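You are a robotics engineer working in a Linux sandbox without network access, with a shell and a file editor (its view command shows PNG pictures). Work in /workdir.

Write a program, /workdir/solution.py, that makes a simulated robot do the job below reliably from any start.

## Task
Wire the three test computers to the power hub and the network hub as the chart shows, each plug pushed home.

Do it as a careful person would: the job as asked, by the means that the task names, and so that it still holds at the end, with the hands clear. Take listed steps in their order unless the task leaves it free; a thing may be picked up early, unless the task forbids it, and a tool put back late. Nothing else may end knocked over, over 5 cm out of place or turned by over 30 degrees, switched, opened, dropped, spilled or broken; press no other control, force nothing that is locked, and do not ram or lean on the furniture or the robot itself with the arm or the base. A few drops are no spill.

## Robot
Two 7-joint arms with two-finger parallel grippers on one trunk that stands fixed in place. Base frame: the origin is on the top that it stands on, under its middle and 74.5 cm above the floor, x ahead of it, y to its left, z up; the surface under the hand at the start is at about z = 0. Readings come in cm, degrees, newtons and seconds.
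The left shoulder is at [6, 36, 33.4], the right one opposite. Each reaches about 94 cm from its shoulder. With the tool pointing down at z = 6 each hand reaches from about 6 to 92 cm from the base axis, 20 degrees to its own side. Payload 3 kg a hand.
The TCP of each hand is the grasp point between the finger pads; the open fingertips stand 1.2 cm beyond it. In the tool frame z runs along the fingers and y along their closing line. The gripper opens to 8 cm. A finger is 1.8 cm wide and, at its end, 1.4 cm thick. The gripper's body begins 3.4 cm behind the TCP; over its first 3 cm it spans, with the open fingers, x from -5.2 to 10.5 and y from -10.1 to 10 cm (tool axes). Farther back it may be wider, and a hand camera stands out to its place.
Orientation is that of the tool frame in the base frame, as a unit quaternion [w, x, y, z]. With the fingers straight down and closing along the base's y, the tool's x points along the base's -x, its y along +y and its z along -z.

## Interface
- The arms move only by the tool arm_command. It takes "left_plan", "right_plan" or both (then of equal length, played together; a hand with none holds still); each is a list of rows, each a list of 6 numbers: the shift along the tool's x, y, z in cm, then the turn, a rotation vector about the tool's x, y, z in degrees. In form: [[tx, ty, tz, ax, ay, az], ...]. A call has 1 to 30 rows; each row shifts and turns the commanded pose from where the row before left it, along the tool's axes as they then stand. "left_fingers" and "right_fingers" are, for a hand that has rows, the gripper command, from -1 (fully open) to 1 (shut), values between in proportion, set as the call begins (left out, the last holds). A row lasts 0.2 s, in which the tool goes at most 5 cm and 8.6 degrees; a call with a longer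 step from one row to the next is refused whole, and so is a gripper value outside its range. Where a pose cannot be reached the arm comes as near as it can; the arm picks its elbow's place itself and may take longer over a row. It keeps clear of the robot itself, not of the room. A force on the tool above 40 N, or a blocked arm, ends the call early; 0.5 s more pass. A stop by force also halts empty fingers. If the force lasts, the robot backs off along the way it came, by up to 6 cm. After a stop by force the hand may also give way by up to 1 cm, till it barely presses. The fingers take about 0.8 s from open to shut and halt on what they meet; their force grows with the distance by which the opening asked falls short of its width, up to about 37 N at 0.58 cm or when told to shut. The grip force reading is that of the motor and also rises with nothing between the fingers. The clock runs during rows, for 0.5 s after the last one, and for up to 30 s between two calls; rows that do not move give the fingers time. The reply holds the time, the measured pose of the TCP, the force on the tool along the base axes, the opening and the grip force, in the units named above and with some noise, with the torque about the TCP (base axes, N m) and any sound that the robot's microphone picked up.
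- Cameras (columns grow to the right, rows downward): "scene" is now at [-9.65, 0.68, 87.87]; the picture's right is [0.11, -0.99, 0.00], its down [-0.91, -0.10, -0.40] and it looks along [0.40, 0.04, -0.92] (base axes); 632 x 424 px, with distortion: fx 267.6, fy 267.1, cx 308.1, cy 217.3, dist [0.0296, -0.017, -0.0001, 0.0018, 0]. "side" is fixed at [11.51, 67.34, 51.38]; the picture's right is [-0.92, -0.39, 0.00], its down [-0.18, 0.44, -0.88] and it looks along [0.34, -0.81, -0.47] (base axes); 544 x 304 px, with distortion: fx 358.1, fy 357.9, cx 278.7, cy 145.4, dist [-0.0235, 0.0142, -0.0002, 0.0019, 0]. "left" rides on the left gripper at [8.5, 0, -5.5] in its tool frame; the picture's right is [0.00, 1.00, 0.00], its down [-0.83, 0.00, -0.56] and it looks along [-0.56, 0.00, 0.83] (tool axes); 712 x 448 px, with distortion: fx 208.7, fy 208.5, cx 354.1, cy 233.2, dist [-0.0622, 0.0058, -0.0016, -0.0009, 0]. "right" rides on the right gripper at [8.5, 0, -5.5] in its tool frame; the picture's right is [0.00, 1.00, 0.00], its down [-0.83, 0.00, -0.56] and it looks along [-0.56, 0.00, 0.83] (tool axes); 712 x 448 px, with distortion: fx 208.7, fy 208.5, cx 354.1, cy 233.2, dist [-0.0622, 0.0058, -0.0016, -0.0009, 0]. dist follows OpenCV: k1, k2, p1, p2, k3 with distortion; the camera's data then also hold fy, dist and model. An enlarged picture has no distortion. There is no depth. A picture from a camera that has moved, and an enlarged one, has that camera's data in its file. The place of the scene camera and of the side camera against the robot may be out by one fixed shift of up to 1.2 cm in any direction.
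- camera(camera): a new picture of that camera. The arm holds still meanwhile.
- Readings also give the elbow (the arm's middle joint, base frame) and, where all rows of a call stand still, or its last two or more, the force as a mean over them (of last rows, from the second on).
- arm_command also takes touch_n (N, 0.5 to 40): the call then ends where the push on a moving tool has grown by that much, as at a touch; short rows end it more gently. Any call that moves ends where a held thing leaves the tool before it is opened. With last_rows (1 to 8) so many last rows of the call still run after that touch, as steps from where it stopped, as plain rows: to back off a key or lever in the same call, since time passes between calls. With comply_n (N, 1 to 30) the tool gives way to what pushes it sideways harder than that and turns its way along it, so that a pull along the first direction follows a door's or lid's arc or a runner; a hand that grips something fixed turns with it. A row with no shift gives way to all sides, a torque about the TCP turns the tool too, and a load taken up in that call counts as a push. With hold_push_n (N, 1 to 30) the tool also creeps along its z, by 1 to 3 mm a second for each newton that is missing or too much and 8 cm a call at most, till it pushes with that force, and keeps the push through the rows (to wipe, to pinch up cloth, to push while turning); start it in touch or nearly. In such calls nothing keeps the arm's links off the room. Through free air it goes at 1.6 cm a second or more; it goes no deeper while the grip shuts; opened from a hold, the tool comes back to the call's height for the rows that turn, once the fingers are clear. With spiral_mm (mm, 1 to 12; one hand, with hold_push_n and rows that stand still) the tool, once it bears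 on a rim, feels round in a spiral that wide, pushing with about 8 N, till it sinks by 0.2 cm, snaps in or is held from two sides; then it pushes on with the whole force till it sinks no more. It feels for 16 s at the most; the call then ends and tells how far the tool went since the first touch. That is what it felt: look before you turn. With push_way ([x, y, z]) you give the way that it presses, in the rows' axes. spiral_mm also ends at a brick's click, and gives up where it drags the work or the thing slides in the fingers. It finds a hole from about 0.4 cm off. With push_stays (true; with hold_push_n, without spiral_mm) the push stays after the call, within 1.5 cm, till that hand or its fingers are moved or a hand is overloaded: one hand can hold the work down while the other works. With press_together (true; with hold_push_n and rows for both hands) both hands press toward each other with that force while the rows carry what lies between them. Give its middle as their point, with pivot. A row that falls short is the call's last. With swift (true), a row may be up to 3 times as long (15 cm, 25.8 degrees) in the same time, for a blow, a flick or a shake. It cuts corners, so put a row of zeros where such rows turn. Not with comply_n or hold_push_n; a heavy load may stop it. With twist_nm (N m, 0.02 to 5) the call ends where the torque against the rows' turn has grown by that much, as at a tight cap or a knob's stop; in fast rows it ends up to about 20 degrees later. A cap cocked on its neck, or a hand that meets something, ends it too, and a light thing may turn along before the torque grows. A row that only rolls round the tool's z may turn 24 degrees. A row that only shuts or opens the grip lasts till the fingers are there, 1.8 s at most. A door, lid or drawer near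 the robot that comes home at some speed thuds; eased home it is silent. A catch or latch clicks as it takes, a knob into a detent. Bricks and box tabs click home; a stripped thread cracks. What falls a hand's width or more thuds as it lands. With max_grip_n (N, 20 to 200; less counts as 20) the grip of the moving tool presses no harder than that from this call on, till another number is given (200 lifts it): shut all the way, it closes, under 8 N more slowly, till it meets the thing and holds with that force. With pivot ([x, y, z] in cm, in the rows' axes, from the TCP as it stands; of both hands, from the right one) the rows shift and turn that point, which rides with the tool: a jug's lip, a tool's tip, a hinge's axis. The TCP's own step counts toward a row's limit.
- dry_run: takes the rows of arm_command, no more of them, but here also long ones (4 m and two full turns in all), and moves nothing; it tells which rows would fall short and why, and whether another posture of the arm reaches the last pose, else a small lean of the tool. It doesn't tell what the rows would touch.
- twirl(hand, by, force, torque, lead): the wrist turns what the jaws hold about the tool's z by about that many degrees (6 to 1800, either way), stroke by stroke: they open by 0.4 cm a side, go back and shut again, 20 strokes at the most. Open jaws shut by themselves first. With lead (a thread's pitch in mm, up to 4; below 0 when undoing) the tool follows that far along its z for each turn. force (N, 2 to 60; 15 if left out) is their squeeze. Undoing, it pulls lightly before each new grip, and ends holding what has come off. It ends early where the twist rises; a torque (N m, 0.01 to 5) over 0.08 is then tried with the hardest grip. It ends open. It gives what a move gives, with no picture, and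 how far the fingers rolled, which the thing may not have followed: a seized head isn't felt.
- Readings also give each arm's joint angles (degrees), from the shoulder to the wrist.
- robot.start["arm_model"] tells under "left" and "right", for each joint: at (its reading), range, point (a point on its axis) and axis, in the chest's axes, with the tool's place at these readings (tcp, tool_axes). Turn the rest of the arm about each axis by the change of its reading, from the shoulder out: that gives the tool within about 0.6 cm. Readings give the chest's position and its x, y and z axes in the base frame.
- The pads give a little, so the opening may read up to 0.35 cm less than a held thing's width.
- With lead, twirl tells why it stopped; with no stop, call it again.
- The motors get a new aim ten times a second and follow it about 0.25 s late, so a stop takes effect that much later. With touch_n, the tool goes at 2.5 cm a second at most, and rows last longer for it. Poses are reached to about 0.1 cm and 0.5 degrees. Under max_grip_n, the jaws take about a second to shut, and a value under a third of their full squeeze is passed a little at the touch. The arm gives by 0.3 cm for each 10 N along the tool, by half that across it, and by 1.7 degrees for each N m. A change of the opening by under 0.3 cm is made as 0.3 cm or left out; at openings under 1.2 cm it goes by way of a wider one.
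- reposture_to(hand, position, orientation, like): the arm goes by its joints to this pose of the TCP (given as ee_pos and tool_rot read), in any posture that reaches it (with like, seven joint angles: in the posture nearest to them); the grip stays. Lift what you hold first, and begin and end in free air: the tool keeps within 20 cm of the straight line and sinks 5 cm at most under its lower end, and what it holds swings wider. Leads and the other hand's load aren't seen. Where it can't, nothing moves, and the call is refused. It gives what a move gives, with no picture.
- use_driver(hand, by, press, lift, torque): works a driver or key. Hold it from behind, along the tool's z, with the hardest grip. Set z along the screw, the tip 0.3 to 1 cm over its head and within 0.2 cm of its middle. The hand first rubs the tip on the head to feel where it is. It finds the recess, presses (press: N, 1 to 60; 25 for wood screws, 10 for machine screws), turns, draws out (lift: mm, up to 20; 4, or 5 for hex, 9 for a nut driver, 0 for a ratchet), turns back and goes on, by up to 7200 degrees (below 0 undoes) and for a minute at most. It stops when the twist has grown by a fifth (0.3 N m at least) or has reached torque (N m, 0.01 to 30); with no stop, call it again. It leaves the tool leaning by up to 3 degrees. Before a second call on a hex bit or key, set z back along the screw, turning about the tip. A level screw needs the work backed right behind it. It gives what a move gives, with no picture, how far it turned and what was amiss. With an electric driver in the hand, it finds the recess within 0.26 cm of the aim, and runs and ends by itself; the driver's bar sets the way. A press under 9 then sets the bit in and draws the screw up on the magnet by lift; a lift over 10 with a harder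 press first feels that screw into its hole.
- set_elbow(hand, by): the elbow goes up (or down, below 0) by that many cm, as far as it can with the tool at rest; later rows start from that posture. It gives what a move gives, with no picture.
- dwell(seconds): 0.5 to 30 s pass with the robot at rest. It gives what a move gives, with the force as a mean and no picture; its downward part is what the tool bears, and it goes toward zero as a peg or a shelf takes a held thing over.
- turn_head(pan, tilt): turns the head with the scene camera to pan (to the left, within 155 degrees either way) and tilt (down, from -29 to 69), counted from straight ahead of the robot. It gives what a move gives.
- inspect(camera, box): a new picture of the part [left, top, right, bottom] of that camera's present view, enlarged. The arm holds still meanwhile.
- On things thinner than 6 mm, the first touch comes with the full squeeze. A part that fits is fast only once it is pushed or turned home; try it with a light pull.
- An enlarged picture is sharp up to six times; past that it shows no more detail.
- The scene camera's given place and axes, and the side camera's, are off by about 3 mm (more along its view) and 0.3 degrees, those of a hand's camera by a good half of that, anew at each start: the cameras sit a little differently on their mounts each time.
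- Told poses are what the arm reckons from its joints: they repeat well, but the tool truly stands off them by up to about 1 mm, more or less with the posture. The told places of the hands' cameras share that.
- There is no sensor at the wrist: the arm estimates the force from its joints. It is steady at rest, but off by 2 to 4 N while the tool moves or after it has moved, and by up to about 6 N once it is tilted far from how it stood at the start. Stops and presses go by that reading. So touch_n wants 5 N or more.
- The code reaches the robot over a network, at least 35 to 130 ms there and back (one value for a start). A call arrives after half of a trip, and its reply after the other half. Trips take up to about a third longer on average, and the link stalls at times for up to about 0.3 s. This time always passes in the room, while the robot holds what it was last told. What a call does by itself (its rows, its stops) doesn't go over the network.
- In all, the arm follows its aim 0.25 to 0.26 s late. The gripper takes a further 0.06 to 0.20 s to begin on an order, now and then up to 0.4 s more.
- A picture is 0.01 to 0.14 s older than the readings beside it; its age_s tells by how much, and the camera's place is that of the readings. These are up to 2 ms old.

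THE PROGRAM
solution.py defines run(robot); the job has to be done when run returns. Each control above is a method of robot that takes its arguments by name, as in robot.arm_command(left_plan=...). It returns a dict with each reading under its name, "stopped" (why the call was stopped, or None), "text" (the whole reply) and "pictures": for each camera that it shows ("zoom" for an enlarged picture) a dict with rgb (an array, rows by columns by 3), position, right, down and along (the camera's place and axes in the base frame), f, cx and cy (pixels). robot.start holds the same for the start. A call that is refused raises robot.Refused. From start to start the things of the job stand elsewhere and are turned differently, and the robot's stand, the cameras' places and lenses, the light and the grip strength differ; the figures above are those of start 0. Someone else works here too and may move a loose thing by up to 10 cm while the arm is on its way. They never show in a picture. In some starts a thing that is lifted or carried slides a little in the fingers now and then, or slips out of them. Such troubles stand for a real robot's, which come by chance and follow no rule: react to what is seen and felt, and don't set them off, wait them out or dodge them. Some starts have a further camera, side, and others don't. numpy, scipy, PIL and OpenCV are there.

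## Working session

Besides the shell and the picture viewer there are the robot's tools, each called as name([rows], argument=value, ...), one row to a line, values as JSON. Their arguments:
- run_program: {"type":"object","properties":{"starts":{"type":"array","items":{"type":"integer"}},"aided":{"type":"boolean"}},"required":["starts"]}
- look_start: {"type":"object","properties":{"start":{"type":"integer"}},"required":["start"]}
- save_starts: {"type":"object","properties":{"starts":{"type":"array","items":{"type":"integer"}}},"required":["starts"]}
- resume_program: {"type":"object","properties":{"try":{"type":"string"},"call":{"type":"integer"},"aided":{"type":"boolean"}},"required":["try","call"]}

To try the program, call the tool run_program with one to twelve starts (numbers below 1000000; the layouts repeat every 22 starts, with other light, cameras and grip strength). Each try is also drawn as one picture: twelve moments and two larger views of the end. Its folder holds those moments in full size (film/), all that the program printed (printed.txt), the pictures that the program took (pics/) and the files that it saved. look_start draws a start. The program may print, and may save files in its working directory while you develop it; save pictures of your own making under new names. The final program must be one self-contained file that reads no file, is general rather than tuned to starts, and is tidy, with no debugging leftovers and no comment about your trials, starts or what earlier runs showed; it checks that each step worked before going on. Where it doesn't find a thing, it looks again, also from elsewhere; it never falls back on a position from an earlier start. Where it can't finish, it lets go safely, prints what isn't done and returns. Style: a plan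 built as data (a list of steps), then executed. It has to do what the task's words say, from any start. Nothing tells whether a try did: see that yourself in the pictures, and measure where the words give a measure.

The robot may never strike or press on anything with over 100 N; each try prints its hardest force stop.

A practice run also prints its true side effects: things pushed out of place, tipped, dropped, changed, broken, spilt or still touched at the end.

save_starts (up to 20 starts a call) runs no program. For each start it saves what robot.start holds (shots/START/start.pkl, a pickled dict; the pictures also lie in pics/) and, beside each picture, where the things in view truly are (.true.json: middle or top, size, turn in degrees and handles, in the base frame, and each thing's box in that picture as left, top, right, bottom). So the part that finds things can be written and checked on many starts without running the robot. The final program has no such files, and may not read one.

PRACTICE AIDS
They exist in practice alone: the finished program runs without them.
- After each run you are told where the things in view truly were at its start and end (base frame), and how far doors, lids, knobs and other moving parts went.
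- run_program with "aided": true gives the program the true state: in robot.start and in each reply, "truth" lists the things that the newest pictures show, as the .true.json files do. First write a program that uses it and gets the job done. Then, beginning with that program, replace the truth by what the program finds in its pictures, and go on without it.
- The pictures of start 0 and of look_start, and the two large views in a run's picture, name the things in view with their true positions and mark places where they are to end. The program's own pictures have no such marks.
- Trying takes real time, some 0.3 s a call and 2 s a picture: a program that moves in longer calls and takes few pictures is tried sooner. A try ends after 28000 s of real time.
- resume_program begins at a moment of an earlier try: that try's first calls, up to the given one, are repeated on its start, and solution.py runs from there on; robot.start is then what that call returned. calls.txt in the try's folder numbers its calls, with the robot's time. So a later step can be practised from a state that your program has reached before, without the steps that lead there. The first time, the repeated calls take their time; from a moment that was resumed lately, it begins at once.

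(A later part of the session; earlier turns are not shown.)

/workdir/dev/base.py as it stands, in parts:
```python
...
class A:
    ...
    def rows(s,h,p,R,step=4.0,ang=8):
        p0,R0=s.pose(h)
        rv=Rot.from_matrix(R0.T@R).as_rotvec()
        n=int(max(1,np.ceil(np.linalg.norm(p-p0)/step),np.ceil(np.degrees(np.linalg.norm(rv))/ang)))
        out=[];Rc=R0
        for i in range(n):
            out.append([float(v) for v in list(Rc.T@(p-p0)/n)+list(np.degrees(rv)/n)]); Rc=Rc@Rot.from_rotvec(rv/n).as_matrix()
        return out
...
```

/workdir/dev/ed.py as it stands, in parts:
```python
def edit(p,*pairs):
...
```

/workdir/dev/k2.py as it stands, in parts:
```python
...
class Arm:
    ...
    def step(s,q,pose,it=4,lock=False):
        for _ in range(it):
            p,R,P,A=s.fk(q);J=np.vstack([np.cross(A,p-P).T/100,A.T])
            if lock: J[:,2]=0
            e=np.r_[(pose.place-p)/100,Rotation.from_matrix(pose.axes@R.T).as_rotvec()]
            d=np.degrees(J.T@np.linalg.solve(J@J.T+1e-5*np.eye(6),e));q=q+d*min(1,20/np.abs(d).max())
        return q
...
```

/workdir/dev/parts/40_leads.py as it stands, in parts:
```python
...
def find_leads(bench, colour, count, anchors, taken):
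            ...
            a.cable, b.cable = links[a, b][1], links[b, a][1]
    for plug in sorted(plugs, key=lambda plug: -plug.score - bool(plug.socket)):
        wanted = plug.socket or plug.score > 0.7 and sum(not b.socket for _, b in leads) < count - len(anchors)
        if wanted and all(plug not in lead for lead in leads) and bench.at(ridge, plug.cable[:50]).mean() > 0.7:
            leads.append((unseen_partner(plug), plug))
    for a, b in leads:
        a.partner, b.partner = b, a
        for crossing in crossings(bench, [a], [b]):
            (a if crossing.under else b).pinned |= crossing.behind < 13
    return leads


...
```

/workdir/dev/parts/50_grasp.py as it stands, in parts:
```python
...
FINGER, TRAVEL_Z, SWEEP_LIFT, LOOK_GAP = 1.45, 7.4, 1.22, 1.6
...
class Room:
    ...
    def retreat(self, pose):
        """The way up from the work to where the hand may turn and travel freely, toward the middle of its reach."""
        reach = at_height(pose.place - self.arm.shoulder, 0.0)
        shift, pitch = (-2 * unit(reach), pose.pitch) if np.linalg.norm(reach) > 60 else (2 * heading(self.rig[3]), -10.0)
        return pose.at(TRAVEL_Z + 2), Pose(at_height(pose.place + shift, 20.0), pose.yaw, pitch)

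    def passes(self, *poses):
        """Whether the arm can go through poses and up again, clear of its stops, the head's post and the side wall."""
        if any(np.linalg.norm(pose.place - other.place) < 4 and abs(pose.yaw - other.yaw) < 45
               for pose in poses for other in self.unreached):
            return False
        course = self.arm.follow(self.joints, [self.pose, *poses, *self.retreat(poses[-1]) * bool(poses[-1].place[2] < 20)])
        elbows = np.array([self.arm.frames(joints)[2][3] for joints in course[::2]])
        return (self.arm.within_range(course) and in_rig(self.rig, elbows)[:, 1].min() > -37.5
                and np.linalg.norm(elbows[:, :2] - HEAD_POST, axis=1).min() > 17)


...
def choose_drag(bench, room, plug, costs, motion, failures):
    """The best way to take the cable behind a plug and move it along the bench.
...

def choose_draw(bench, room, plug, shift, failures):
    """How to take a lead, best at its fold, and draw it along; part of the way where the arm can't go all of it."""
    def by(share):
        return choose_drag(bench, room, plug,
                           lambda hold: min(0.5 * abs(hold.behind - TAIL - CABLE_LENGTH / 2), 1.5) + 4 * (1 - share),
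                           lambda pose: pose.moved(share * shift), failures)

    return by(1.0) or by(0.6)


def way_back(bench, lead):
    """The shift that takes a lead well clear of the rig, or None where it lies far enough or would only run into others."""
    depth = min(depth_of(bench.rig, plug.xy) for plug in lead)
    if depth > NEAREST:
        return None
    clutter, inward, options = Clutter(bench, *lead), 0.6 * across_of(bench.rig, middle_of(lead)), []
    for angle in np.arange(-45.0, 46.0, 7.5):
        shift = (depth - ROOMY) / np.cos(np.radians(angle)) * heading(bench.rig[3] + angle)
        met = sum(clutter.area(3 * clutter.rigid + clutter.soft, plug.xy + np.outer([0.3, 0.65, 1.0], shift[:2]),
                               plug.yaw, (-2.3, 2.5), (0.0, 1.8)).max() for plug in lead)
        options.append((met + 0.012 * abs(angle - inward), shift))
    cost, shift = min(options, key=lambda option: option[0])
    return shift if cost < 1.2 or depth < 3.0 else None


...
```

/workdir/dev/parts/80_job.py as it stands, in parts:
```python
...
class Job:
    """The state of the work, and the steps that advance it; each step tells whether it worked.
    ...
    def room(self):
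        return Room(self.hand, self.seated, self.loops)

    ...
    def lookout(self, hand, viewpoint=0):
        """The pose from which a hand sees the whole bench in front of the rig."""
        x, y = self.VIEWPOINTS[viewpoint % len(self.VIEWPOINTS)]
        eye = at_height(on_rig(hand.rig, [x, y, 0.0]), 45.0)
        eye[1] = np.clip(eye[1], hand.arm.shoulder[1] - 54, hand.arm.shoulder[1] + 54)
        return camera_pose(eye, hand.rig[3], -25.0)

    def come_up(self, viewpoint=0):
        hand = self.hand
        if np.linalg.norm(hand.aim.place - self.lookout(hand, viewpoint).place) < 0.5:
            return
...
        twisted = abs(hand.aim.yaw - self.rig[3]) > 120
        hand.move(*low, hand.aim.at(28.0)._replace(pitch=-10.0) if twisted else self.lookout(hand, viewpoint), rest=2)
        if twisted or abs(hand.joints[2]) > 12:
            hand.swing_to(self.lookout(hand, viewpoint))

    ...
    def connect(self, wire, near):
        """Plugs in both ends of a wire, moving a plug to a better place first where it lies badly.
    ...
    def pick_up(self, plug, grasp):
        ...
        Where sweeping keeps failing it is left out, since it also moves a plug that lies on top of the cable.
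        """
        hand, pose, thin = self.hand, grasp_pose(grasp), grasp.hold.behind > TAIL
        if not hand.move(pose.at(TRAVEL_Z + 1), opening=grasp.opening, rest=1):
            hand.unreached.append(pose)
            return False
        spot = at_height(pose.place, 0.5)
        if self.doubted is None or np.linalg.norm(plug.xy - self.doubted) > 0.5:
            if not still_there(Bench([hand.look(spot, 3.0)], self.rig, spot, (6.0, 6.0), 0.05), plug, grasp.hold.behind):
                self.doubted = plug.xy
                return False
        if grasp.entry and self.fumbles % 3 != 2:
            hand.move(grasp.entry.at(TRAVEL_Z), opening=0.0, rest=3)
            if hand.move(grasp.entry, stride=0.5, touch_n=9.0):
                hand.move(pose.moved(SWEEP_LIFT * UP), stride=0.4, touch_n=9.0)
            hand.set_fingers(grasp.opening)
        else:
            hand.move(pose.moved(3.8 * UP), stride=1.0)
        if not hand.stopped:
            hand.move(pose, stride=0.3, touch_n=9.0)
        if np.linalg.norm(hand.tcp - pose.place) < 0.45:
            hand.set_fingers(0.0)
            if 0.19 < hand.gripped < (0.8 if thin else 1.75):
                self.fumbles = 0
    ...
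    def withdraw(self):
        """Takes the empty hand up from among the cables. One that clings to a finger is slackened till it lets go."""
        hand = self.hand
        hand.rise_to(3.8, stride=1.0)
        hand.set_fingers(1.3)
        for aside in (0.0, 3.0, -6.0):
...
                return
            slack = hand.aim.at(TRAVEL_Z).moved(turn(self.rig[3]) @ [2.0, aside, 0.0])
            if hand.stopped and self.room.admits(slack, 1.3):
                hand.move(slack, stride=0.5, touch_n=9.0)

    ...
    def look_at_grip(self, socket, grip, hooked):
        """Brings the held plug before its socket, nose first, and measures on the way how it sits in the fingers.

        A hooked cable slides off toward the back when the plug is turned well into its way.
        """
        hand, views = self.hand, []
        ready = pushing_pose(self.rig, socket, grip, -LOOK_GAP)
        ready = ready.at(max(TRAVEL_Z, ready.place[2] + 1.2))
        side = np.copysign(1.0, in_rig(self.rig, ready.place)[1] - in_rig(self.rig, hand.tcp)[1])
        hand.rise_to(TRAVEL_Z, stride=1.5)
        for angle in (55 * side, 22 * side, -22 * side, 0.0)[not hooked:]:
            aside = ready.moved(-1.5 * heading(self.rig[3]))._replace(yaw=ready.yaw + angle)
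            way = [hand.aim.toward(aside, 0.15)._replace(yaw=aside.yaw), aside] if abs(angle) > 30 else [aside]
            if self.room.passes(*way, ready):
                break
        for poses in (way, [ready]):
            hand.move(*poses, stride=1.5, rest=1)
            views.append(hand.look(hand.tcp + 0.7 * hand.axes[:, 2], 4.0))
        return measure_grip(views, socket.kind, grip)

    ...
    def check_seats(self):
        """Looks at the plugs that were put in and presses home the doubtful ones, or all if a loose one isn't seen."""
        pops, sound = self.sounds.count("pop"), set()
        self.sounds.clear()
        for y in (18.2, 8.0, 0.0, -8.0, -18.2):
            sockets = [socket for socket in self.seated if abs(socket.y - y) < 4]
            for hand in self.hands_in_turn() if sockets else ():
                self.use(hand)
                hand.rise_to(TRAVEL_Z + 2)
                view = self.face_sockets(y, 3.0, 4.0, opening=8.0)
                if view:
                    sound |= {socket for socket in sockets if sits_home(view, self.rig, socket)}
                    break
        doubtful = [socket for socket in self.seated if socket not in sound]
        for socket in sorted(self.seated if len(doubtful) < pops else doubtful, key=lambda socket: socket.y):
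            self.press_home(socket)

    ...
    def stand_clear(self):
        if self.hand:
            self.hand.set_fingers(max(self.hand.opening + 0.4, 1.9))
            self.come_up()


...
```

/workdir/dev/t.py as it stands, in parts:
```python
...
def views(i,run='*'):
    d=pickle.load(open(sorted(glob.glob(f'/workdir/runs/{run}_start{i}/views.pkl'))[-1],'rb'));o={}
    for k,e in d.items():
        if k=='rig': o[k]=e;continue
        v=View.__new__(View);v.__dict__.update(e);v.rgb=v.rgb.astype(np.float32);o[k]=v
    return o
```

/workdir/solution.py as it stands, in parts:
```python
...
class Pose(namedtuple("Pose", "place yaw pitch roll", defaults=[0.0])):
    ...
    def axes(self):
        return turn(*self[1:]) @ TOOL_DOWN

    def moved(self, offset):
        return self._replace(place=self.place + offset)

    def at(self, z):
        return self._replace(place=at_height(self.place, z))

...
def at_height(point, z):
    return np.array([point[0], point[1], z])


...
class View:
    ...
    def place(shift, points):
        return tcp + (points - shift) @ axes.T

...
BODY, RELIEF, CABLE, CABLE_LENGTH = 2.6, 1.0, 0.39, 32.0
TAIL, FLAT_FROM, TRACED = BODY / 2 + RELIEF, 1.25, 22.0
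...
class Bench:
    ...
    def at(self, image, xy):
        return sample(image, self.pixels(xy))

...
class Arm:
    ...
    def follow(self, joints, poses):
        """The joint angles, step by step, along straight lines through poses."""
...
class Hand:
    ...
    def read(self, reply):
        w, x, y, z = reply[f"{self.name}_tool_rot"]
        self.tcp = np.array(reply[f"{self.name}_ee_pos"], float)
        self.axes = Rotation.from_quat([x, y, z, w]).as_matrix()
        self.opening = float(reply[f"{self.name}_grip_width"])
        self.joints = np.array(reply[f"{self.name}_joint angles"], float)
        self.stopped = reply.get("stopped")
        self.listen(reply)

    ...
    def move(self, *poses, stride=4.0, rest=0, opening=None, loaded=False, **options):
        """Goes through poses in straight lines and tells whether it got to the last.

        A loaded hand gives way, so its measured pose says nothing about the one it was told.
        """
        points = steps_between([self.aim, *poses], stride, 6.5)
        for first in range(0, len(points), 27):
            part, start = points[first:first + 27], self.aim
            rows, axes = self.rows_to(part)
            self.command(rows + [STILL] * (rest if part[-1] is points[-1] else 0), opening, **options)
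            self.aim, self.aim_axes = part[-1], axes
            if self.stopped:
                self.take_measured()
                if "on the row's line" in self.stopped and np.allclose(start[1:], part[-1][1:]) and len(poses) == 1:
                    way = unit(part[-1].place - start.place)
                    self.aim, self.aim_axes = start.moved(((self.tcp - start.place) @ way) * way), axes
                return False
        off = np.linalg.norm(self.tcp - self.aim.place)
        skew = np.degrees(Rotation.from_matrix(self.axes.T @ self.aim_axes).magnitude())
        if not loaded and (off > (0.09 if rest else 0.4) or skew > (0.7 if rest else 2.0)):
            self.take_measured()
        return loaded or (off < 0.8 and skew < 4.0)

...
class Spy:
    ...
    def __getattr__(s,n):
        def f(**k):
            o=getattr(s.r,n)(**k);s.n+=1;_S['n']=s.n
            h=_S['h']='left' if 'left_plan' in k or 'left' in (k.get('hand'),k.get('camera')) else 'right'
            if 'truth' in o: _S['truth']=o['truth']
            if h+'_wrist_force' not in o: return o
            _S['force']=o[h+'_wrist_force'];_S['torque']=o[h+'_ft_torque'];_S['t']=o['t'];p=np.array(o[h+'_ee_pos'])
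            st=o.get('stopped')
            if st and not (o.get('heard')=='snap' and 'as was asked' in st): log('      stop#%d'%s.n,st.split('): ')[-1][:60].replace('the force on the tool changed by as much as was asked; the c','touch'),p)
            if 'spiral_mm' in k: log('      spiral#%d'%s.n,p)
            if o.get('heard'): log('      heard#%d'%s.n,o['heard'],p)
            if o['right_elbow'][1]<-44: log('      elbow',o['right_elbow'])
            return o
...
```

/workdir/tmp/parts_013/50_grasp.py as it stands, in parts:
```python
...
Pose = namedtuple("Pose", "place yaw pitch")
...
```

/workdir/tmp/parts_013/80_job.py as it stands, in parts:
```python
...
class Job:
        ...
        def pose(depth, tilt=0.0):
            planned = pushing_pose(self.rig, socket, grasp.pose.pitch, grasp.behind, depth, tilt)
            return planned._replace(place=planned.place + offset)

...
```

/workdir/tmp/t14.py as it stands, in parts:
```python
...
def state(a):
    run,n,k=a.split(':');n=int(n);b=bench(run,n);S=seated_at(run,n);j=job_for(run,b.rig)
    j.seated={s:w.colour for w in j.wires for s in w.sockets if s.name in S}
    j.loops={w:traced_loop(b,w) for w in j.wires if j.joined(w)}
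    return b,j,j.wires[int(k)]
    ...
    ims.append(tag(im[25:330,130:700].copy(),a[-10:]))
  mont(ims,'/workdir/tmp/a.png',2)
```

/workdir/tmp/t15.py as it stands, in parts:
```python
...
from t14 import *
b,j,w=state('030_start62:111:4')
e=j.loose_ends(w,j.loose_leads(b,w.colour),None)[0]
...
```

run_program(starts=[106,128,150,100,104,102])

```text
start 106: the program crashed; ended at 42 s after 24 calls; force stops 0; side effects: none; picture: runs/034_start106/film.png
truly, at the start (base frame, cm): power lead middle [21.7, 6.6, 0.3]; flat power plug middle [31.7, 8.3, 0.5], turned -93.0 degrees; round power plug middle [31.4, 3.7, 0.6], turned -93.0 degrees; power lead middle [17.9, -2.8, 0.3]; flat power plug middle [28.0, -3.2, 0.5], turned -106.0 degrees; round power plug middle [26.8, -7.7, 0.6], turned -106.0 degrees; power lead middle [26.4, -14.1, 0.3]; flat power plug middle [34.5, -7.5, 0.5], turned -61.0 degrees; round power plug middle [35.9, -12.0, 0.6], turned -60.0 degrees; red patch lead middle [14.6, -21.8, 0.4]; red patch plug middle [24.9, -21.9, 0.7], turned -104.0 degrees; red patch plug middle [23.9, -26.5, 0.6], turned -103.0 degrees; yellow patch lead middle [30.3, -50.0, 0.3]; yellow patch plug middle [37.0, -42.3, 0.6], turned -54.0 degrees; yellow patch plug middle [39.8, -46.0, 0.6], turned -54.0 degrees; blue patch lead middle [25.3, -21.2, 0.4]
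truly, at the end (base frame, cm): power lead middle [21.7, 6.6, 0.3]; flat power plug middle [31.7, 8.3, 0.5], turned -93.0 degrees; round power plug middle [31.4, 3.7, 0.6], turned -93.0 degrees; power lead middle [17.9, -2.8, 0.3]; flat power plug middle [28.0, -3.2, 0.5], turned -106.0 degrees; round power plug middle [26.8, -7.7, 0.6], turned -106.0 degrees; power lead middle [26.4, -14.1, 0.3]; flat power plug middle [34.5, -7.5, 0.5], turned -61.0 degrees; round power plug middle [35.9, -12.0, 0.6], turned -60.0 degrees; red patch lead middle [14.6, -21.8, 0.4]; red patch plug middle [24.9, -21.9, 0.7], turned -104.0 degrees; red patch plug middle [23.9, -26.5, 0.6], turned -103.0 degrees; yellow patch lead middle [30.3, -50.0, 0.3]; yellow patch plug middle [37.0, -42.3, 0.6], turned -54.0 degrees; yellow patch plug middle [39.8, -46.0, 0.6], turned -54.0 degrees; blue patch lead middle [25.3, -21.2, 0.4]
Traceback (most recent call last):
  File "solution.py", line 2153, in run
    try: _run(Spy(robot))
         ~~~~^^^^^^^^^^^^
  File "solution.py", line 2031, in run
    for wire, near in job.plan_wiring()]
                      ~~~~~~~~~~~~~~~^^
  File "solution.py", line 2080, in g
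    r=fn(*a,**k);log('  #%d'%_S['n'],name,*args(a),'->',*after(a,r));return r
  File "solution.py", line 2005, in plan_wiring
    bench, leads = self.lay_out(len(fresh))
                   ~~~~~~~~~~~~^^^^^^^^^^^^
  File "solution.py", line 1993, in lay_out
    found.append((bench, self.free_leads(bench)))
                         ~~~~~~~~~~~~~~~^^^^^^^
  File "solution.py", line 1641, in free_leads
    return [lead for colour in bench.maps for lead in self.loose_leads(bench, colour) if not lead[1].socket]
                                                      ~~~~~~~~~~~~~~~~^^^^^^^^^^^^^^^
  File "solution.py", line 2080, in g
    r=fn(*a,**k);log('  #%d'%_S['n'],name,*args(a),'->',*after(a,r));return r
                 ~~~^^^^^^^^^^^^^^^^^^^^^^^^^^^^^^^^^^^^^^^^^^^^^^^^
  File "solution.py", line 2060, in log
    def log(*a): print(*map(_f,a),file=_LOG,flush=True)
                 ~~~~~^^^^^^^^^^^^^^^^^^^^^^^^^^^^^^^^^
  File "solution.py", line 2056, in _f
    if isinstance(x,(tuple,list)): return '('+' '.join(map(_f,x))+')'
                                              ~~~~~~~~^^^^^^^^^^^
  File "solution.py", line 2056, in _f
    if isinstance(x,(tuple,list)): return '('+' '.join(map(_f,x))+')'
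                                              ~~~~~~~~^^^^^^^^^^^
  File "solution.py", line 2048, in _f
    if isinstance(x,Plug): return '<%s %s %s y%.0f s%.2f w%.2f%s>'%(x.colour,x.kind,np.round(x.xy,1),x.yaw,x.score,x.width,' @'+x.socket.name if x.socket else ' pinned'*x.pinned)
                                                                                                                                                               ~~~~~~~~~^~~~~~~~~
TypeError: can't multiply sequence by non-int of type 'numpy.bool'

start 128: the program crashed; ended at 39 s after 24 calls; force stops 0; side effects: none; picture: runs/034_start128/film.png
truly, at the start (base frame, cm): power lead middle [21.7, 6.6, 0.3]; flat power plug middle [31.7, 8.3, 0.5], turned -93.0 degrees; round power plug middle [31.4, 3.7, 0.6], turned -93.0 degrees; power lead middle [17.9, -2.8, 0.3]; flat power plug middle [28.0, -3.2, 0.5], turned -106.0 degrees; round power plug middle [26.8, -7.7, 0.6], turned -106.0 degrees; power lead middle [26.4, -14.1, 0.3]; flat power plug middle [34.5, -7.5, 0.5], turned -61.0 degrees; round power plug middle [35.9, -12.0, 0.6], turned -60.0 degrees; red patch lead middle [14.6, -21.8, 0.4]; red patch plug middle [24.9, -21.9, 0.7], turned -104.0 degrees; red patch plug middle [23.9, -26.5, 0.6], turned -103.0 degrees; yellow patch lead middle [30.3, -50.0, 0.3]; yellow patch plug middle [37.0, -42.3, 0.6], turned -54.0 degrees; yellow patch plug middle [39.8, -46.0, 0.6], turned -54.0 degrees; blue patch lead middle [25.3, -21.2, 0.4]
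truly, at the end (base frame, cm): power lead middle [21.7, 6.6, 0.3]; flat power plug middle [31.7, 8.3, 0.5], turned -93.0 degrees; round power plug middle [31.4, 3.7, 0.6], turned -93.0 degrees; power lead middle [17.9, -2.8, 0.3]; flat power plug middle [28.0, -3.2, 0.5], turned -106.0 degrees; round power plug middle [26.8, -7.7, 0.6], turned -106.0 degrees; power lead middle [26.4, -14.1, 0.3]; flat power plug middle [34.5, -7.5, 0.5], turned -61.0 degrees; round power plug middle [35.9, -12.0, 0.6], turned -60.0 degrees; red patch lead middle [14.6, -21.8, 0.4]; red patch plug middle [24.9, -21.9, 0.7], turned -104.0 degrees; red patch plug middle [23.9, -26.5, 0.6], turned -103.0 degrees; yellow patch lead middle [30.3, -50.0, 0.3]; yellow patch plug middle [37.0, -42.3, 0.6], turned -54.0 degrees; yellow patch plug middle [39.8, -46.0, 0.6], turned -54.0 degrees; blue patch lead middle [25.3, -21.2, 0.4]
Traceback (most recent call last):
  File "solution.py", line 2153, in run
    try: _run(Spy(robot))
         ~~~~^^^^^^^^^^^^
  File "solution.py", line 2031, in run
    for wire, near in job.plan_wiring()]
                      ~~~~~~~~~~~~~~~^^
  File "solution.py", line 2080, in g
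    r=fn(*a,**k);log('  #%d'%_S['n'],name,*args(a),'->',*after(a,r));return r
  File "solution.py", line 2005, in plan_wiring
    bench, leads = self.lay_out(len(fresh))
                   ~~~~~~~~~~~~^^^^^^^^^^^^
  File "solution.py", line 1993, in lay_out
    found.append((bench, self.free_leads(bench)))
                         ~~~~~~~~~~~~~~~^^^^^^^
  File "solution.py", line 1641, in free_leads
    return [lead for colour in bench.maps for lead in self.loose_leads(bench, colour) if not lead[1].socket]
                                                      ~~~~~~~~~~~~~~~~^^^^^^^^^^^^^^^
  File "solution.py", line 2080, in g
    r=fn(*a,**k);log('  #%d'%_S['n'],name,*args(a),'->',*after(a,r));return r
                 ~~~^^^^^^^^^^^^^^^^^^^^^^^^^^^^^^^^^^^^^^^^^^^^^^^^
  File "solution.py", line 2060, in log
    def log(*a): print(*map(_f,a),file=_LOG,flush=True)
                 ~~~~~^^^^^^^^^^^^^^^^^^^^^^^^^^^^^^^^^
  File "solution.py", line 2056, in _f
    if isinstance(x,(tuple,list)): return '('+' '.join(map(_f,x))+')'
                                              ~~~~~~~~^^^^^^^^^^^
  File "solution.py", line 2056, in _f
    if isinstance(x,(tuple,list)): return '('+' '.join(map(_f,x))+')'
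                                              ~~~~~~~~^^^^^^^^^^^
  File "solution.py", line 2048, in _f
    if isinstance(x,Plug): return '<%s %s %s y%.0f s%.2f w%.2f%s>'%(x.colour,x.kind,np.round(x.xy,1),x.yaw,x.score,x.width,' @'+x.socket.name if x.socket else ' pinned'*x.pinned)
                                                                                                                                                               ~~~~~~~~~^~~~~~~~~
TypeError: can't multiply sequence by non-int of type 'numpy.bool'

start 150: the program crashed; ended at 40 s after 24 calls; force stops 0; side effects: none; picture: runs/034_start150/film.png
truly, at the start (base frame, cm): power lead middle [21.7, 6.6, 0.3]; flat power plug middle [31.7, 8.3, 0.5], turned -93.0 degrees; round power plug middle [31.4, 3.7, 0.6], turned -93.0 degrees; power lead middle [17.9, -2.8, 0.3]; flat power plug middle [28.0, -3.2, 0.5], turned -106.0 degrees; round power plug middle [26.8, -7.7, 0.6], turned -106.0 degrees; power lead middle [26.4, -14.1, 0.3]; flat power plug middle [34.5, -7.5, 0.5], turned -61.0 degrees; round power plug middle [35.9, -12.0, 0.6], turned -60.0 degrees; red patch lead middle [14.6, -21.8, 0.4]; red patch plug middle [24.9, -21.9, 0.7], turned -104.0 degrees; red patch plug middle [23.9, -26.5, 0.6], turned -103.0 degrees; yellow patch lead middle [30.3, -50.0, 0.3]; yellow patch plug middle [37.0, -42.3, 0.6], turned -54.0 degrees; yellow patch plug middle [39.8, -46.0, 0.6], turned -54.0 degrees; blue patch lead middle [25.3, -21.2, 0.4]
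truly, at the end (base frame, cm): power lead middle [21.7, 6.6, 0.3]; flat power plug middle [31.7, 8.3, 0.5], turned -93.0 degrees; round power plug middle [31.4, 3.7, 0.6], turned -93.0 degrees; power lead middle [17.9, -2.8, 0.3]; flat power plug middle [28.0, -3.2, 0.5], turned -106.0 degrees; round power plug middle [26.8, -7.7, 0.6], turned -106.0 degrees; power lead middle [26.4, -14.1, 0.3]; flat power plug middle [34.5, -7.5, 0.5], turned -61.0 degrees; round power plug middle [35.9, -12.0, 0.6], turned -60.0 degrees; red patch lead middle [14.6, -21.8, 0.4]; red patch plug middle [24.9, -21.9, 0.7], turned -104.0 degrees; red patch plug middle [23.9, -26.5, 0.6], turned -103.0 degrees; yellow patch lead middle [30.3, -50.0, 0.3]; yellow patch plug middle [37.0, -42.3, 0.6], turned -54.0 degrees; yellow patch plug middle [39.8, -46.0, 0.6], turned -54.0 degrees; blue patch lead middle [25.3, -21.2, 0.4]
Traceback (most recent call last):
  File "solution.py", line 2153, in run
    try: _run(Spy(robot))
         ~~~~^^^^^^^^^^^^
  File "solution.py", line 2031, in run
    for wire, near in job.plan_wiring()]
                      ~~~~~~~~~~~~~~~^^
  File "solution.py", line 2080, in g
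    r=fn(*a,**k);log('  #%d'%_S['n'],name,*args(a),'->',*after(a,r));return r
  File "solution.py", line 2005, in plan_wiring
    bench, leads = self.lay_out(len(fresh))
                   ~~~~~~~~~~~~^^^^^^^^^^^^
  File "solution.py", line 1993, in lay_out
    found.append((bench, self.free_leads(bench)))
                         ~~~~~~~~~~~~~~~^^^^^^^
  File "solution.py", line 1641, in free_leads
    return [lead for colour in bench.maps for lead in self.loose_leads(bench, colour) if not lead[1].socket]
                                                      ~~~~~~~~~~~~~~~~^^^^^^^^^^^^^^^
  File "solution.py", line 2080, in g
    r=fn(*a,**k);log('  #%d'%_S['n'],name,*args(a),'->',*after(a,r));return r
                 ~~~^^^^^^^^^^^^^^^^^^^^^^^^^^^^^^^^^^^^^^^^^^^^^^^^
  File "solution.py", line 2060, in log
    def log(*a): print(*map(_f,a),file=_LOG,flush=True)
                 ~~~~~^^^^^^^^^^^^^^^^^^^^^^^^^^^^^^^^^
  File "solution.py", line 2056, in _f
    if isinstance(x,(tuple,list)): return '('+' '.join(map(_f,x))+')'
                                              ~~~~~~~~^^^^^^^^^^^
  File "solution.py", line 2056, in _f
    if isinstance(x,(tuple,list)): return '('+' '.join(map(_f,x))+')'
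                                              ~~~~~~~~^^^^^^^^^^^
  File "solution.py", line 2048, in _f
    if isinstance(x,Plug): return '<%s %s %s y%.0f s%.2f w%.2f%s>'%(x.colour,x.kind,np.round(x.xy,1),x.yaw,x.score,x.width,' @'+x.socket.name if x.socket else ' pinned'*x.pinned)
                                                                                                                                                               ~~~~~~~~~^~~~~~~~~
TypeError: can't multiply sequence by non-int of type 'numpy.bool'

start 100: the program crashed; ended at 42 s after 26 calls; force stops 0; side effects: none; picture: runs/034_start100/film.png
truly, at the start (base frame, cm): power lead middle [29.2, -11.4, 0.4]; flat power plug middle [36.6, -5.1, 0.5], turned -67.0 degrees; round power plug middle [39.5, -9.3, 0.6], turned -68.0 degrees; power lead middle [25.0, -14.4, 0.3]; flat power plug middle [34.7, -16.9, 0.5], turned -118.0 degrees; round power plug middle [32.7, -21.0, 0.6], turned -117.0 degrees; power lead middle [30.6, -26.2, 0.3]; flat power plug middle [40.5, -24.6, 0.5], turned -94.0 degrees; round power plug middle [40.2, -29.2, 0.6], turned -94.0 degrees; red patch lead middle [30.8, -47.3, 0.3]; red patch plug middle [41.1, -46.0, 0.6], turned -96.0 degrees; red patch plug middle [40.6, -50.5, 0.6], turned -96.0 degrees; yellow patch lead middle [17.1, -49.5, 0.3]; yellow patch plug middle [26.9, -46.4, 0.6], turned -86.0 degrees; yellow patch plug middle [27.3, -51.0, 0.6], turned -86.0 degrees; blue patch lead middle [23.3, -34.0, 0.3]
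truly, at the end (base frame, cm): power lead middle [29.2, -11.4, 0.4]; flat power plug middle [36.6, -5.1, 0.5], turned -67.0 degrees; round power plug middle [39.5, -9.3, 0.6], turned -68.0 degrees; power lead middle [25.0, -14.4, 0.3]; flat power plug middle [34.7, -16.9, 0.5], turned -118.0 degrees; round power plug middle [32.7, -21.0, 0.6], turned -117.0 degrees; power lead middle [30.6, -26.2, 0.3]; flat power plug middle [40.5, -24.6, 0.5], turned -94.0 degrees; round power plug middle [40.2, -29.2, 0.6], turned -94.0 degrees; red patch lead middle [30.8, -47.3, 0.3]; red patch plug middle [41.1, -46.0, 0.6], turned -96.0 degrees; red patch plug middle [40.6, -50.5, 0.6], turned -96.0 degrees; yellow patch lead middle [17.1, -49.5, 0.3]; yellow patch plug middle [26.9, -46.4, 0.6], turned -86.0 degrees; yellow patch plug middle [27.3, -51.0, 0.6], turned -86.0 degrees; blue patch lead middle [23.3, -34.0, 0.3]
Traceback (most recent call last):
  File "solution.py", line 2153, in run
    try: _run(Spy(robot))
         ~~~~^^^^^^^^^^^^
  File "solution.py", line 2031, in run
    for wire, near in job.plan_wiring()]
                      ~~~~~~~~~~~~~~~^^
  File "solution.py", line 2080, in g
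    r=fn(*a,**k);log('  #%d'%_S['n'],name,*args(a),'->',*after(a,r));return r
  File "solution.py", line 2005, in plan_wiring
    bench, leads = self.lay_out(len(fresh))
                   ~~~~~~~~~~~~^^^^^^^^^^^^
  File "solution.py", line 1993, in lay_out
    found.append((bench, self.free_leads(bench)))
                         ~~~~~~~~~~~~~~~^^^^^^^
  File "solution.py", line 1641, in free_leads
    return [lead for colour in bench.maps for lead in self.loose_leads(bench, colour) if not lead[1].socket]
                                                      ~~~~~~~~~~~~~~~~^^^^^^^^^^^^^^^
  File "solution.py", line 2080, in g
    r=fn(*a,**k);log('  #%d'%_S['n'],name,*args(a),'->',*after(a,r));return r
                 ~~~^^^^^^^^^^^^^^^^^^^^^^^^^^^^^^^^^^^^^^^^^^^^^^^^
  File "solution.py", line 2060, in log
    def log(*a): print(*map(_f,a),file=_LOG,flush=True)
                 ~~~~~^^^^^^^^^^^^^^^^^^^^^^^^^^^^^^^^^
  File "solution.py", line 2056, in _f
    if isinstance(x,(tuple,list)): return '('+' '.join(map(_f,x))+')'
                                              ~~~~~~~~^^^^^^^^^^^
  File "solution.py", line 2056, in _f
    if isinstance(x,(tuple,list)): return '('+' '.join(map(_f,x))+')'
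                                              ~~~~~~~~^^^^^^^^^^^
  File "solution.py", line 2048, in _f
    if isinstance(x,Plug): return '<%s %s %s y%.0f s%.2f w%.2f%s>'%(x.colour,x.kind,np.round(x.xy,1),x.yaw,x.score,x.width,' @'+x.socket.name if x.socket else ' pinned'*x.pinned)
                                                                                                                                                               ~~~~~~~~~^~~~~~~~~
TypeError: can't multiply sequence by non-int of type 'numpy.bool'

start 104: the program crashed; ended at 39 s after 22 calls; force stops 0; side effects: none; picture: runs/034_start104/film.png
truly, at the start (base frame, cm): power lead middle [38.7, 2.7, 0.3]; flat power plug middle [45.0, 10.5, 0.5], turned -52.0 degrees; round power plug middle [47.9, 6.9, 0.6], turned -52.0 degrees; power lead middle [28.5, -8.4, 0.4]; flat power plug middle [38.3, -4.0, 0.5], turned -78.0 degrees; round power plug middle [37.9, -8.8, 0.6], turned -74.0 degrees; power lead middle [25.5, -14.1, 0.4]; flat power plug middle [34.8, -13.5, 0.5], turned -104.0 degrees; round power plug middle [35.4, -18.0, 0.6], turned -100.0 degrees; red patch lead middle [26.8, -37.8, 0.3]; red patch plug middle [36.3, -34.7, 0.6], turned -77.0 degrees; red patch plug middle [37.3, -39.2, 0.6], turned -77.0 degrees; yellow patch lead middle [18.5, -48.1, 0.3]; yellow patch plug middle [26.4, -41.5, 0.6], turned -63.0 degrees; yellow patch plug middle [28.5, -45.6, 0.6], turned -63.0 degrees; blue patch lead middle [30.1, -23.3, 0.3]
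truly, at the end (base frame, cm): power lead middle [38.7, 2.7, 0.3]; flat power plug middle [45.0, 10.5, 0.5], turned -52.0 degrees; round power plug middle [47.9, 6.9, 0.6], turned -52.0 degrees; power lead middle [28.5, -8.4, 0.4]; flat power plug middle [38.3, -4.0, 0.5], turned -78.0 degrees; round power plug middle [37.9, -8.8, 0.6], turned -74.0 degrees; power lead middle [25.5, -14.1, 0.4]; flat power plug middle [34.8, -13.5, 0.5], turned -104.0 degrees; round power plug middle [35.4, -18.0, 0.6], turned -100.0 degrees; red patch lead middle [26.8, -37.8, 0.3]; red patch plug middle [36.3, -34.7, 0.6], turned -77.0 degrees; red patch plug middle [37.3, -39.2, 0.6], turned -77.0 degrees; yellow patch lead middle [18.5, -48.1, 0.3]; yellow patch plug middle [26.4, -41.5, 0.6], turned -63.0 degrees; yellow patch plug middle [28.5, -45.6, 0.6], turned -63.0 degrees; blue patch lead middle [30.1, -23.3, 0.3]
Traceback (most recent call last):
  File "solution.py", line 2153, in run
    try: _run(Spy(robot))
         ~~~~^^^^^^^^^^^^
  File "solution.py", line 2031, in run
    for wire, near in job.plan_wiring()]
                      ~~~~~~~~~~~~~~~^^
  File "solution.py", line 2080, in g
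    r=fn(*a,**k);log('  #%d'%_S['n'],name,*args(a),'->',*after(a,r));return r
  File "solution.py", line 2005, in plan_wiring
    bench, leads = self.lay_out(len(fresh))
                   ~~~~~~~~~~~~^^^^^^^^^^^^
  File "solution.py", line 1993, in lay_out
    found.append((bench, self.free_leads(bench)))
                         ~~~~~~~~~~~~~~~^^^^^^^
  File "solution.py", line 1641, in free_leads
    return [lead for colour in bench.maps for lead in self.loose_leads(bench, colour) if not lead[1].socket]
                                                      ~~~~~~~~~~~~~~~~^^^^^^^^^^^^^^^
  File "solution.py", line 2080, in g
    r=fn(*a,**k);log('  #%d'%_S['n'],name,*args(a),'->',*after(a,r));return r
                 ~~~^^^^^^^^^^^^^^^^^^^^^^^^^^^^^^^^^^^^^^^^^^^^^^^^
  File "solution.py", line 2060, in log
    def log(*a): print(*map(_f,a),file=_LOG,flush=True)
                 ~~~~~^^^^^^^^^^^^^^^^^^^^^^^^^^^^^^^^^
  File "solution.py", line 2056, in _f
    if isinstance(x,(tuple,list)): return '('+' '.join(map(_f,x))+')'
                                              ~~~~~~~~^^^^^^^^^^^
  File "solution.py", line 2056, in _f
    if isinstance(x,(tuple,list)): return '('+' '.join(map(_f,x))+')'
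                                              ~~~~~~~~^^^^^^^^^^^
  File "solution.py", line 2048, in _f
    if isinstance(x,Plug): return '<%s %s %s y%.0f s%.2f w%.2f%s>'%(x.colour,x.kind,np.round(x.xy,1),x.yaw,x.score,x.width,' @'+x.socket.name if x.socket else ' pinned'*x.pinned)
                                                                                                                                                               ~~~~~~~~~^~~~~~~~~
TypeError: can't multiply sequence by non-int of type 'numpy.bool'

start 102: the program crashed; ended at 39 s after 24 calls; force stops 0; side effects: none; picture: runs/034_start102/film.png
truly, at the start (base frame, cm): power lead middle [28.9, 24.8, 0.3]; flat power plug middle [38.4, 21.5, 0.5], turned -122.0 degrees; round power plug middle [36.0, 17.6, 0.6], turned -122.0 degrees; power lead middle [24.1, 10.5, 0.3]; flat power plug middle [34.2, 10.9, 0.5], turned -101.0 degrees; round power plug middle [33.4, 6.4, 0.6], turned -101.0 degrees; power lead middle [18.6, -3.5, 0.4]; flat power plug middle [28.5, -1.2, 0.5], turned -90.0 degrees; round power plug middle [28.3, -6.0, 0.6], turned -90.0 degrees; red patch lead middle [18.6, -18.5, 0.3]; red patch plug middle [28.8, -20.3, 0.6], turned -113.0 degrees; red patch plug middle [27.0, -24.6, 0.6], turned -113.0 degrees; yellow patch lead middle [29.3, -30.7, 0.3]; yellow patch plug middle [39.2, -33.6, 0.6], turned -119.0 degrees; yellow patch plug middle [36.9, -37.6, 0.6], turned -119.0 degrees; blue patch lead middle [20.6, -8.2, 0.3]
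truly, at the end (base frame, cm): power lead middle [28.9, 24.8, 0.3]; flat power plug middle [38.4, 21.5, 0.5], turned -122.0 degrees; round power plug middle [36.0, 17.6, 0.6], turned -122.0 degrees; power lead middle [24.1, 10.5, 0.3]; flat power plug middle [34.2, 10.9, 0.5], turned -101.0 degrees; round power plug middle [33.4, 6.4, 0.6], turned -101.0 degrees; power lead middle [18.6, -3.5, 0.4]; flat power plug middle [28.5, -1.2, 0.5], turned -90.0 degrees; round power plug middle [28.3, -6.0, 0.6], turned -90.0 degrees; red patch lead middle [18.6, -18.5, 0.3]; red patch plug middle [28.8, -20.3, 0.6], turned -113.0 degrees; red patch plug middle [27.0, -24.6, 0.6], turned -113.0 degrees; yellow patch lead middle [29.3, -30.7, 0.3]; yellow patch plug middle [39.2, -33.6, 0.6], turned -119.0 degrees; yellow patch plug middle [36.9, -37.6, 0.6], turned -119.0 degrees; blue patch lead middle [20.6, -8.2, 0.3]
Traceback (most recent call last):
  File "solution.py", line 2153, in run
    try: _run(Spy(robot))
         ~~~~^^^^^^^^^^^^
  File "solution.py", line 2031, in run
    for wire, near in job.plan_wiring()]
                      ~~~~~~~~~~~~~~~^^
  File "solution.py", line 2080, in g
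    r=fn(*a,**k);log('  #%d'%_S['n'],name,*args(a),'->',*after(a,r));return r
  File "solution.py", line 2005, in plan_wiring
    bench, leads = self.lay_out(len(fresh))
                   ~~~~~~~~~~~~^^^^^^^^^^^^
  File "solution.py", line 1993, in lay_out
    found.append((bench, self.free_leads(bench)))
                         ~~~~~~~~~~~~~~~^^^^^^^
  File "solution.py", line 1641, in free_leads
    return [lead for colour in bench.maps for lead in self.loose_leads(bench, colour) if not lead[1].socket]
                                                      ~~~~~~~~~~~~~~~~^^^^^^^^^^^^^^^
  File "solution.py", line 2080, in g
    r=fn(*a,**k);log('  #%d'%_S['n'],name,*args(a),'->',*after(a,r));return r
                 ~~~^^^^^^^^^^^^^^^^^^^^^^^^^^^^^^^^^^^^^^^^^^^^^^^^
  File "solution.py", line 2060, in log
    def log(*a): print(*map(_f,a),file=_LOG,flush=True)
                 ~~~~~^^^^^^^^^^^^^^^^^^^^^^^^^^^^^^^^^
  File "solution.py", line 2056, in _f
    if isinstance(x,(tuple,list)): return '('+' '.join(map(_f,x))+')'
                                              ~~~~~~~~^^^^^^^^^^^
  File "solution.py", line 2056, in _f
    if isinstance(x,(tuple,list)): return '('+' '.join(map(_f,x))+')'
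                                              ~~~~~~~~^^^^^^^^^^^
  File "solution.py", line 2048, in _f
    if isinstance(x,Plug): return '<%s %s %s y%.0f s%.2f w%.2f%s>'%(x.colour,x.kind,np.round(x.xy,1),x.yaw,x.score,x.width,' @'+x.socket.name if x.socket else ' pinned'*x.pinned)
                                                                                                                                                               ~~~~~~~~~^~~~~~~~~
TypeError: can't multiply sequence by non-int of type 'numpy.bool'
```

```bash
cd /workdir/dev; sed -i "s/' pinned'\*x.pinned/' pinned'*bool(x.pinned)/" harness.py; sed -i 's/(a if crossing.under else b).pinned |= crossing.behind < 13/(a if crossing.under else b).pinned |= bool(crossing.behind < 13)/' parts/40_leads.py; ./build.sh; python -m pyflakes ../solution.py 2>&1 | head
```

```text
2154 solution.py
python3.13: No module named pyflakes
```

run_program(starts=[106])

```text
start 106: the program crashed; ended at 68 s after 35 calls; force stops 0; side effects: none; picture: runs/035_start106/film.png
truly, at the start (base frame, cm): power lead middle [21.7, 6.6, 0.3]; flat power plug middle [31.7, 8.3, 0.5], turned -93.0 degrees; round power plug middle [31.4, 3.7, 0.6], turned -93.0 degrees; power lead middle [17.9, -2.8, 0.3]; flat power plug middle [28.0, -3.2, 0.5], turned -106.0 degrees; round power plug middle [26.8, -7.7, 0.6], turned -106.0 degrees; power lead middle [26.4, -14.1, 0.3]; flat power plug middle [34.5, -7.5, 0.5], turned -61.0 degrees; round power plug middle [35.9, -12.0, 0.6], turned -60.0 degrees; red patch lead middle [14.6, -21.8, 0.4]; red patch plug middle [24.9, -21.9, 0.7], turned -104.0 degrees; red patch plug middle [23.9, -26.5, 0.6], turned -103.0 degrees; yellow patch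 lead middle [30.3, -50.0, 0.3]; yellow patch plug middle [37.0, -42.3, 0.6], turned -54.0 degrees; yellow patch plug middle [39.8, -46.0, 0.6], turned -54.0 degrees; blue patch lead middle [25.3, -21.2, 0.4]
truly, at the end (base frame, cm): power lead middle [21.7, 6.6, 0.3]; flat power plug middle [31.7, 8.3, 0.5], turned -93.0 degrees; round power plug middle [31.4, 3.7, 0.6], turned -93.0 degrees; power lead middle [17.9, -2.8, 0.3]; flat power plug middle [28.0, -3.2, 0.5], turned -106.0 degrees; round power plug middle [26.8, -7.7, 0.6], turned -106.0 degrees; power lead middle [26.4, -14.1, 0.3]; flat power plug middle [34.5, -7.5, 0.5], turned -61.0 degrees; round power plug middle [35.9, -12.0, 0.6], turned -60.0 degrees; red patch lead middle [14.6, -21.8, 0.4]; red patch plug middle [24.9, -21.9, 0.7], turned -104.0 degrees; red patch plug middle [23.9, -26.5, 0.6], turned -103.0 degrees; yellow patch lead middle [26.5, -48.5, 0.3]; yellow patch plug middle [35.5, -42.7, 0.6], turned -64.0 degrees; yellow patch plug middle [35.1, -44.8, 0.6], turned -54.0 degrees; blue patch lead middle [25.3, -21.2, 0.4]
Traceback (most recent call last):
  File "solution.py", line 2153, in run
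    try: _run(Spy(robot))
         ~~~~^^^^^^^^^^^^
  File "solution.py", line 2031, in run
    for wire, near in job.plan_wiring()]
                      ~~~~~~~~~~~~~~~^^
  File "solution.py", line 2080, in g
    r=fn(*a,**k);log('  #%d'%_S['n'],name,*args(a),'->',*after(a,r));return r
  File "solution.py", line 2005, in plan_wiring
    bench, leads = self.lay_out(len(fresh))
                   ~~~~~~~~~~~~^^^^^^^^^^^^
  File "solution.py", line 1994, in lay_out
    if any(self.draw_back(bench, lead) for lead in found[-1][1]):
       ~~~^^^^^^^^^^^^^^^^^^^^^^^^^^^^^^^^^^^^^^^^^^^^^^^^^^^^^^
  File "solution.py", line 1994, in <genexpr>
    if any(self.draw_back(bench, lead) for lead in found[-1][1]):
           ~~~~~~~~~~~~~~^^^^^^^^^^^^^
  File "solution.py", line 1684, in draw_back
    return shift is not None and self.drag(sorted(near, key=lambda plug: depth_of(self.rig, plug.xy)),
                                 ~~~~~~~~~^^^^^^^^^^^^^^^^^^^^^^^^^^^^^^^^^^^^^^^^^^^^^^^^^^^^^^^^^^^^
  File "solution.py", line 1678, in drag
    self.release()
    ~~~~~~~~~~~~^^
  File "solution.py", line 1860, in release
    self.withdraw()
    ~~~~~~~~~~~~~^^
  File "solution.py", line 2123, in _wd2
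    n=_S['n'];_wd(s)
              ~~~^^^
  File "solution.py", line 1868, in withdraw
    if hand.move(*self.room.retreat(hand.aim)[hand.aim.place[2] > TRAVEL_Z + 2:], stride=0.8, touch_n=6.5):
                  ~~~~~~~~~~~~~~~~~~~~~~~~~~~^^^^^^^^^^^^^^^^^^^^^^^^^^^^^^^^^^^
TypeError: slice indices must be integers or None or have an __index__ method
```

```bash
cd /workdir/dev; cat > ../tmp/e.py <<'E'
from ed import edit
edit('parts/50_grasp.py',
(('def choose_draw(','def way_back'),'''def choose_draw(bench, room, plug, shift, failures):
    """How to take a lead, best at its fold, and draw it along."""
    return choose_drag(bench, room, plug, lambda hold: min(0.5 * abs(hold.behind - TAIL - CABLE_LENGTH / 2), 1.5),
                       lambda pose: pose.moved(shift), failures)


'''),
("""        course = self.arm.follow(self.joints, [self.pose, *poses, *self.retreat(poses[-1]) * bool(poses[-1].place[2] < 20)])
""","""        course = self.arm.follow(self.joints, [self.pose, *poses, *self.retreat(poses[-1])])
"""),
("""        return pose.at(TRAVEL_Z + 2), Pose(at_height(pose.place + shift, 20.0), pose.yaw, pitch)
""","""        way = pose.at(TRAVEL_Z + 2), Pose(at_height(pose.place + shift, 20.0), pose.yaw, pitch)
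        return [step for step in way if step.place[2] > pose.place[2] + 0.5]
"""))
edit('parts/80_job.py',
("""        low = [pose for pose in self.room.retreat(hand.aim) if pose.place[2] > hand.aim.place[2]]
""",""),
("hand.move(*low, hand.aim.at(28.0)._replace(pitch=-10.0) if twisted else self.lookout(hand, viewpoint), rest=2)",
 "goal = hand.aim.at(28.0)._replace(pitch=-10.0) if twisted else self.lookout(hand, viewpoint)\n        hand.move(*self.room.retreat(hand.aim), goal, rest=2)"),
("""        for aside in (0.0, 3.0, -6.0):
            if hand.move(*self.room.retreat(hand.aim)[hand.aim.place[2] > TRAVEL_Z + 2:], stride=0.8, touch_n=6.5):
                return
""","""        for aside in (0.0, 3.0, -6.0):
            way = self.room.retreat(hand.aim)
            if not way or hand.move(*way, stride=0.8, touch_n=6.5):
                return
"""))
E
PYTHONPATH=. python ../tmp/e.py; ./build.sh; cat > mock.py <<'E'
# smoke test: a kinematic mock robot; looking is replaced by stored maps
import sys,random;sys.path.insert(0,'/workdir/tmp')
from t14 import *
import solution as S_
class Mock:
    class Refused(Exception): pass
    def __init__(s,j,p): s.j=j;s.p=p;s.st={h.name:[h.aim.place.copy(),h.aim.axes.copy(),8.0] for h in j.hands};s.n=0
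    def reply(s,stopped=None):
        o={'stopped':stopped,'heard':random.choice([None,None,'snap'])}
        for h in s.j.hands:
            p,R,w=s.st[h.name];x,y,z,ww=Rotation.from_matrix(R).as_quat()
            o.update({h.name+'_ee_pos':list(p),h.name+'_tool_rot':[ww,x,y,z],h.name+'_grip_width':w,h.name+'_joint angles':list(h.joints)})
        return o
    def arm_command(s,**k):
        s.n+=1;n='left' if 'left_plan' in k else 'right';st=s.st[n];rows=k[n+'_plan'];assert 1<=len(rows)<=30
        import json;json.dumps(k)
        stop='touch_n' in k and random.random()<s.p
        for r in rows[:len(rows)//2] if stop else rows:
            assert np.linalg.norm(r[:3])<=5 and np.linalg.norm(r[3:])<=8.6
            st[0]=st[0]+st[1]@r[:3];st[1]=st[1]@Rotation.from_rotvec(r[3:],degrees=True).as_matrix()
        if n+'_fingers' in k: st[2]=max(4*(1-k[n+'_fingers']),random.choice([0.3,1.35,1.35,1.0,1.5]))
        return s.reply("on the row's line" if stop else None)
    def reposture_to(s,hand,position,orientation,like):
        w,x,y,z=orientation;s.st[hand][:2]=np.array(position),Rotation.from_quat([x,y,z,w]).as_matrix();return s.reply()
for a in sys.argv[1:] or ['030_start62:111:4','030_start62:38:3','029_start58:43:4']:
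  for p in (0,0.3):
    b,j,w=state(a);m=Mock(j,p);j.robot=m
    for h in j.hands: h.robot=m;h.aim_axes=h.axes=h.aim.axes;h.tcp=h.aim.place;h.look=lambda *a:b.views[0]
    j.survey=lambda v=0:(j.come_up(v),b)[1];j.look_closely=lambda pose,plug:(j.hand.move(pose),(b,plug))[1]
    G_=Job.connect.__globals__;G_['still_there']=lambda *a:True;G_['measure_grip']=lambda v,k,g:g;G_['sits_home']=lambda *a:random.random()<0.8
    r=j.connect(w,None);j.check_seats();j.stand_clear();print(a,p,r,m.n)
E
cd ..; time python dev/mock.py
```

```text
2152 solution.py
030_start62:111:4 0 False 38
030_start62:111:4 0.3 False 44
030_start62:38:3 0 False 258
030_start62:38:3 0.3 False 255
029_start58:43:4 0 False 67
029_start58:43:4 0.3 False 75
real	5m1.880s
user	4m58.200s
sys	0m5.809s
```

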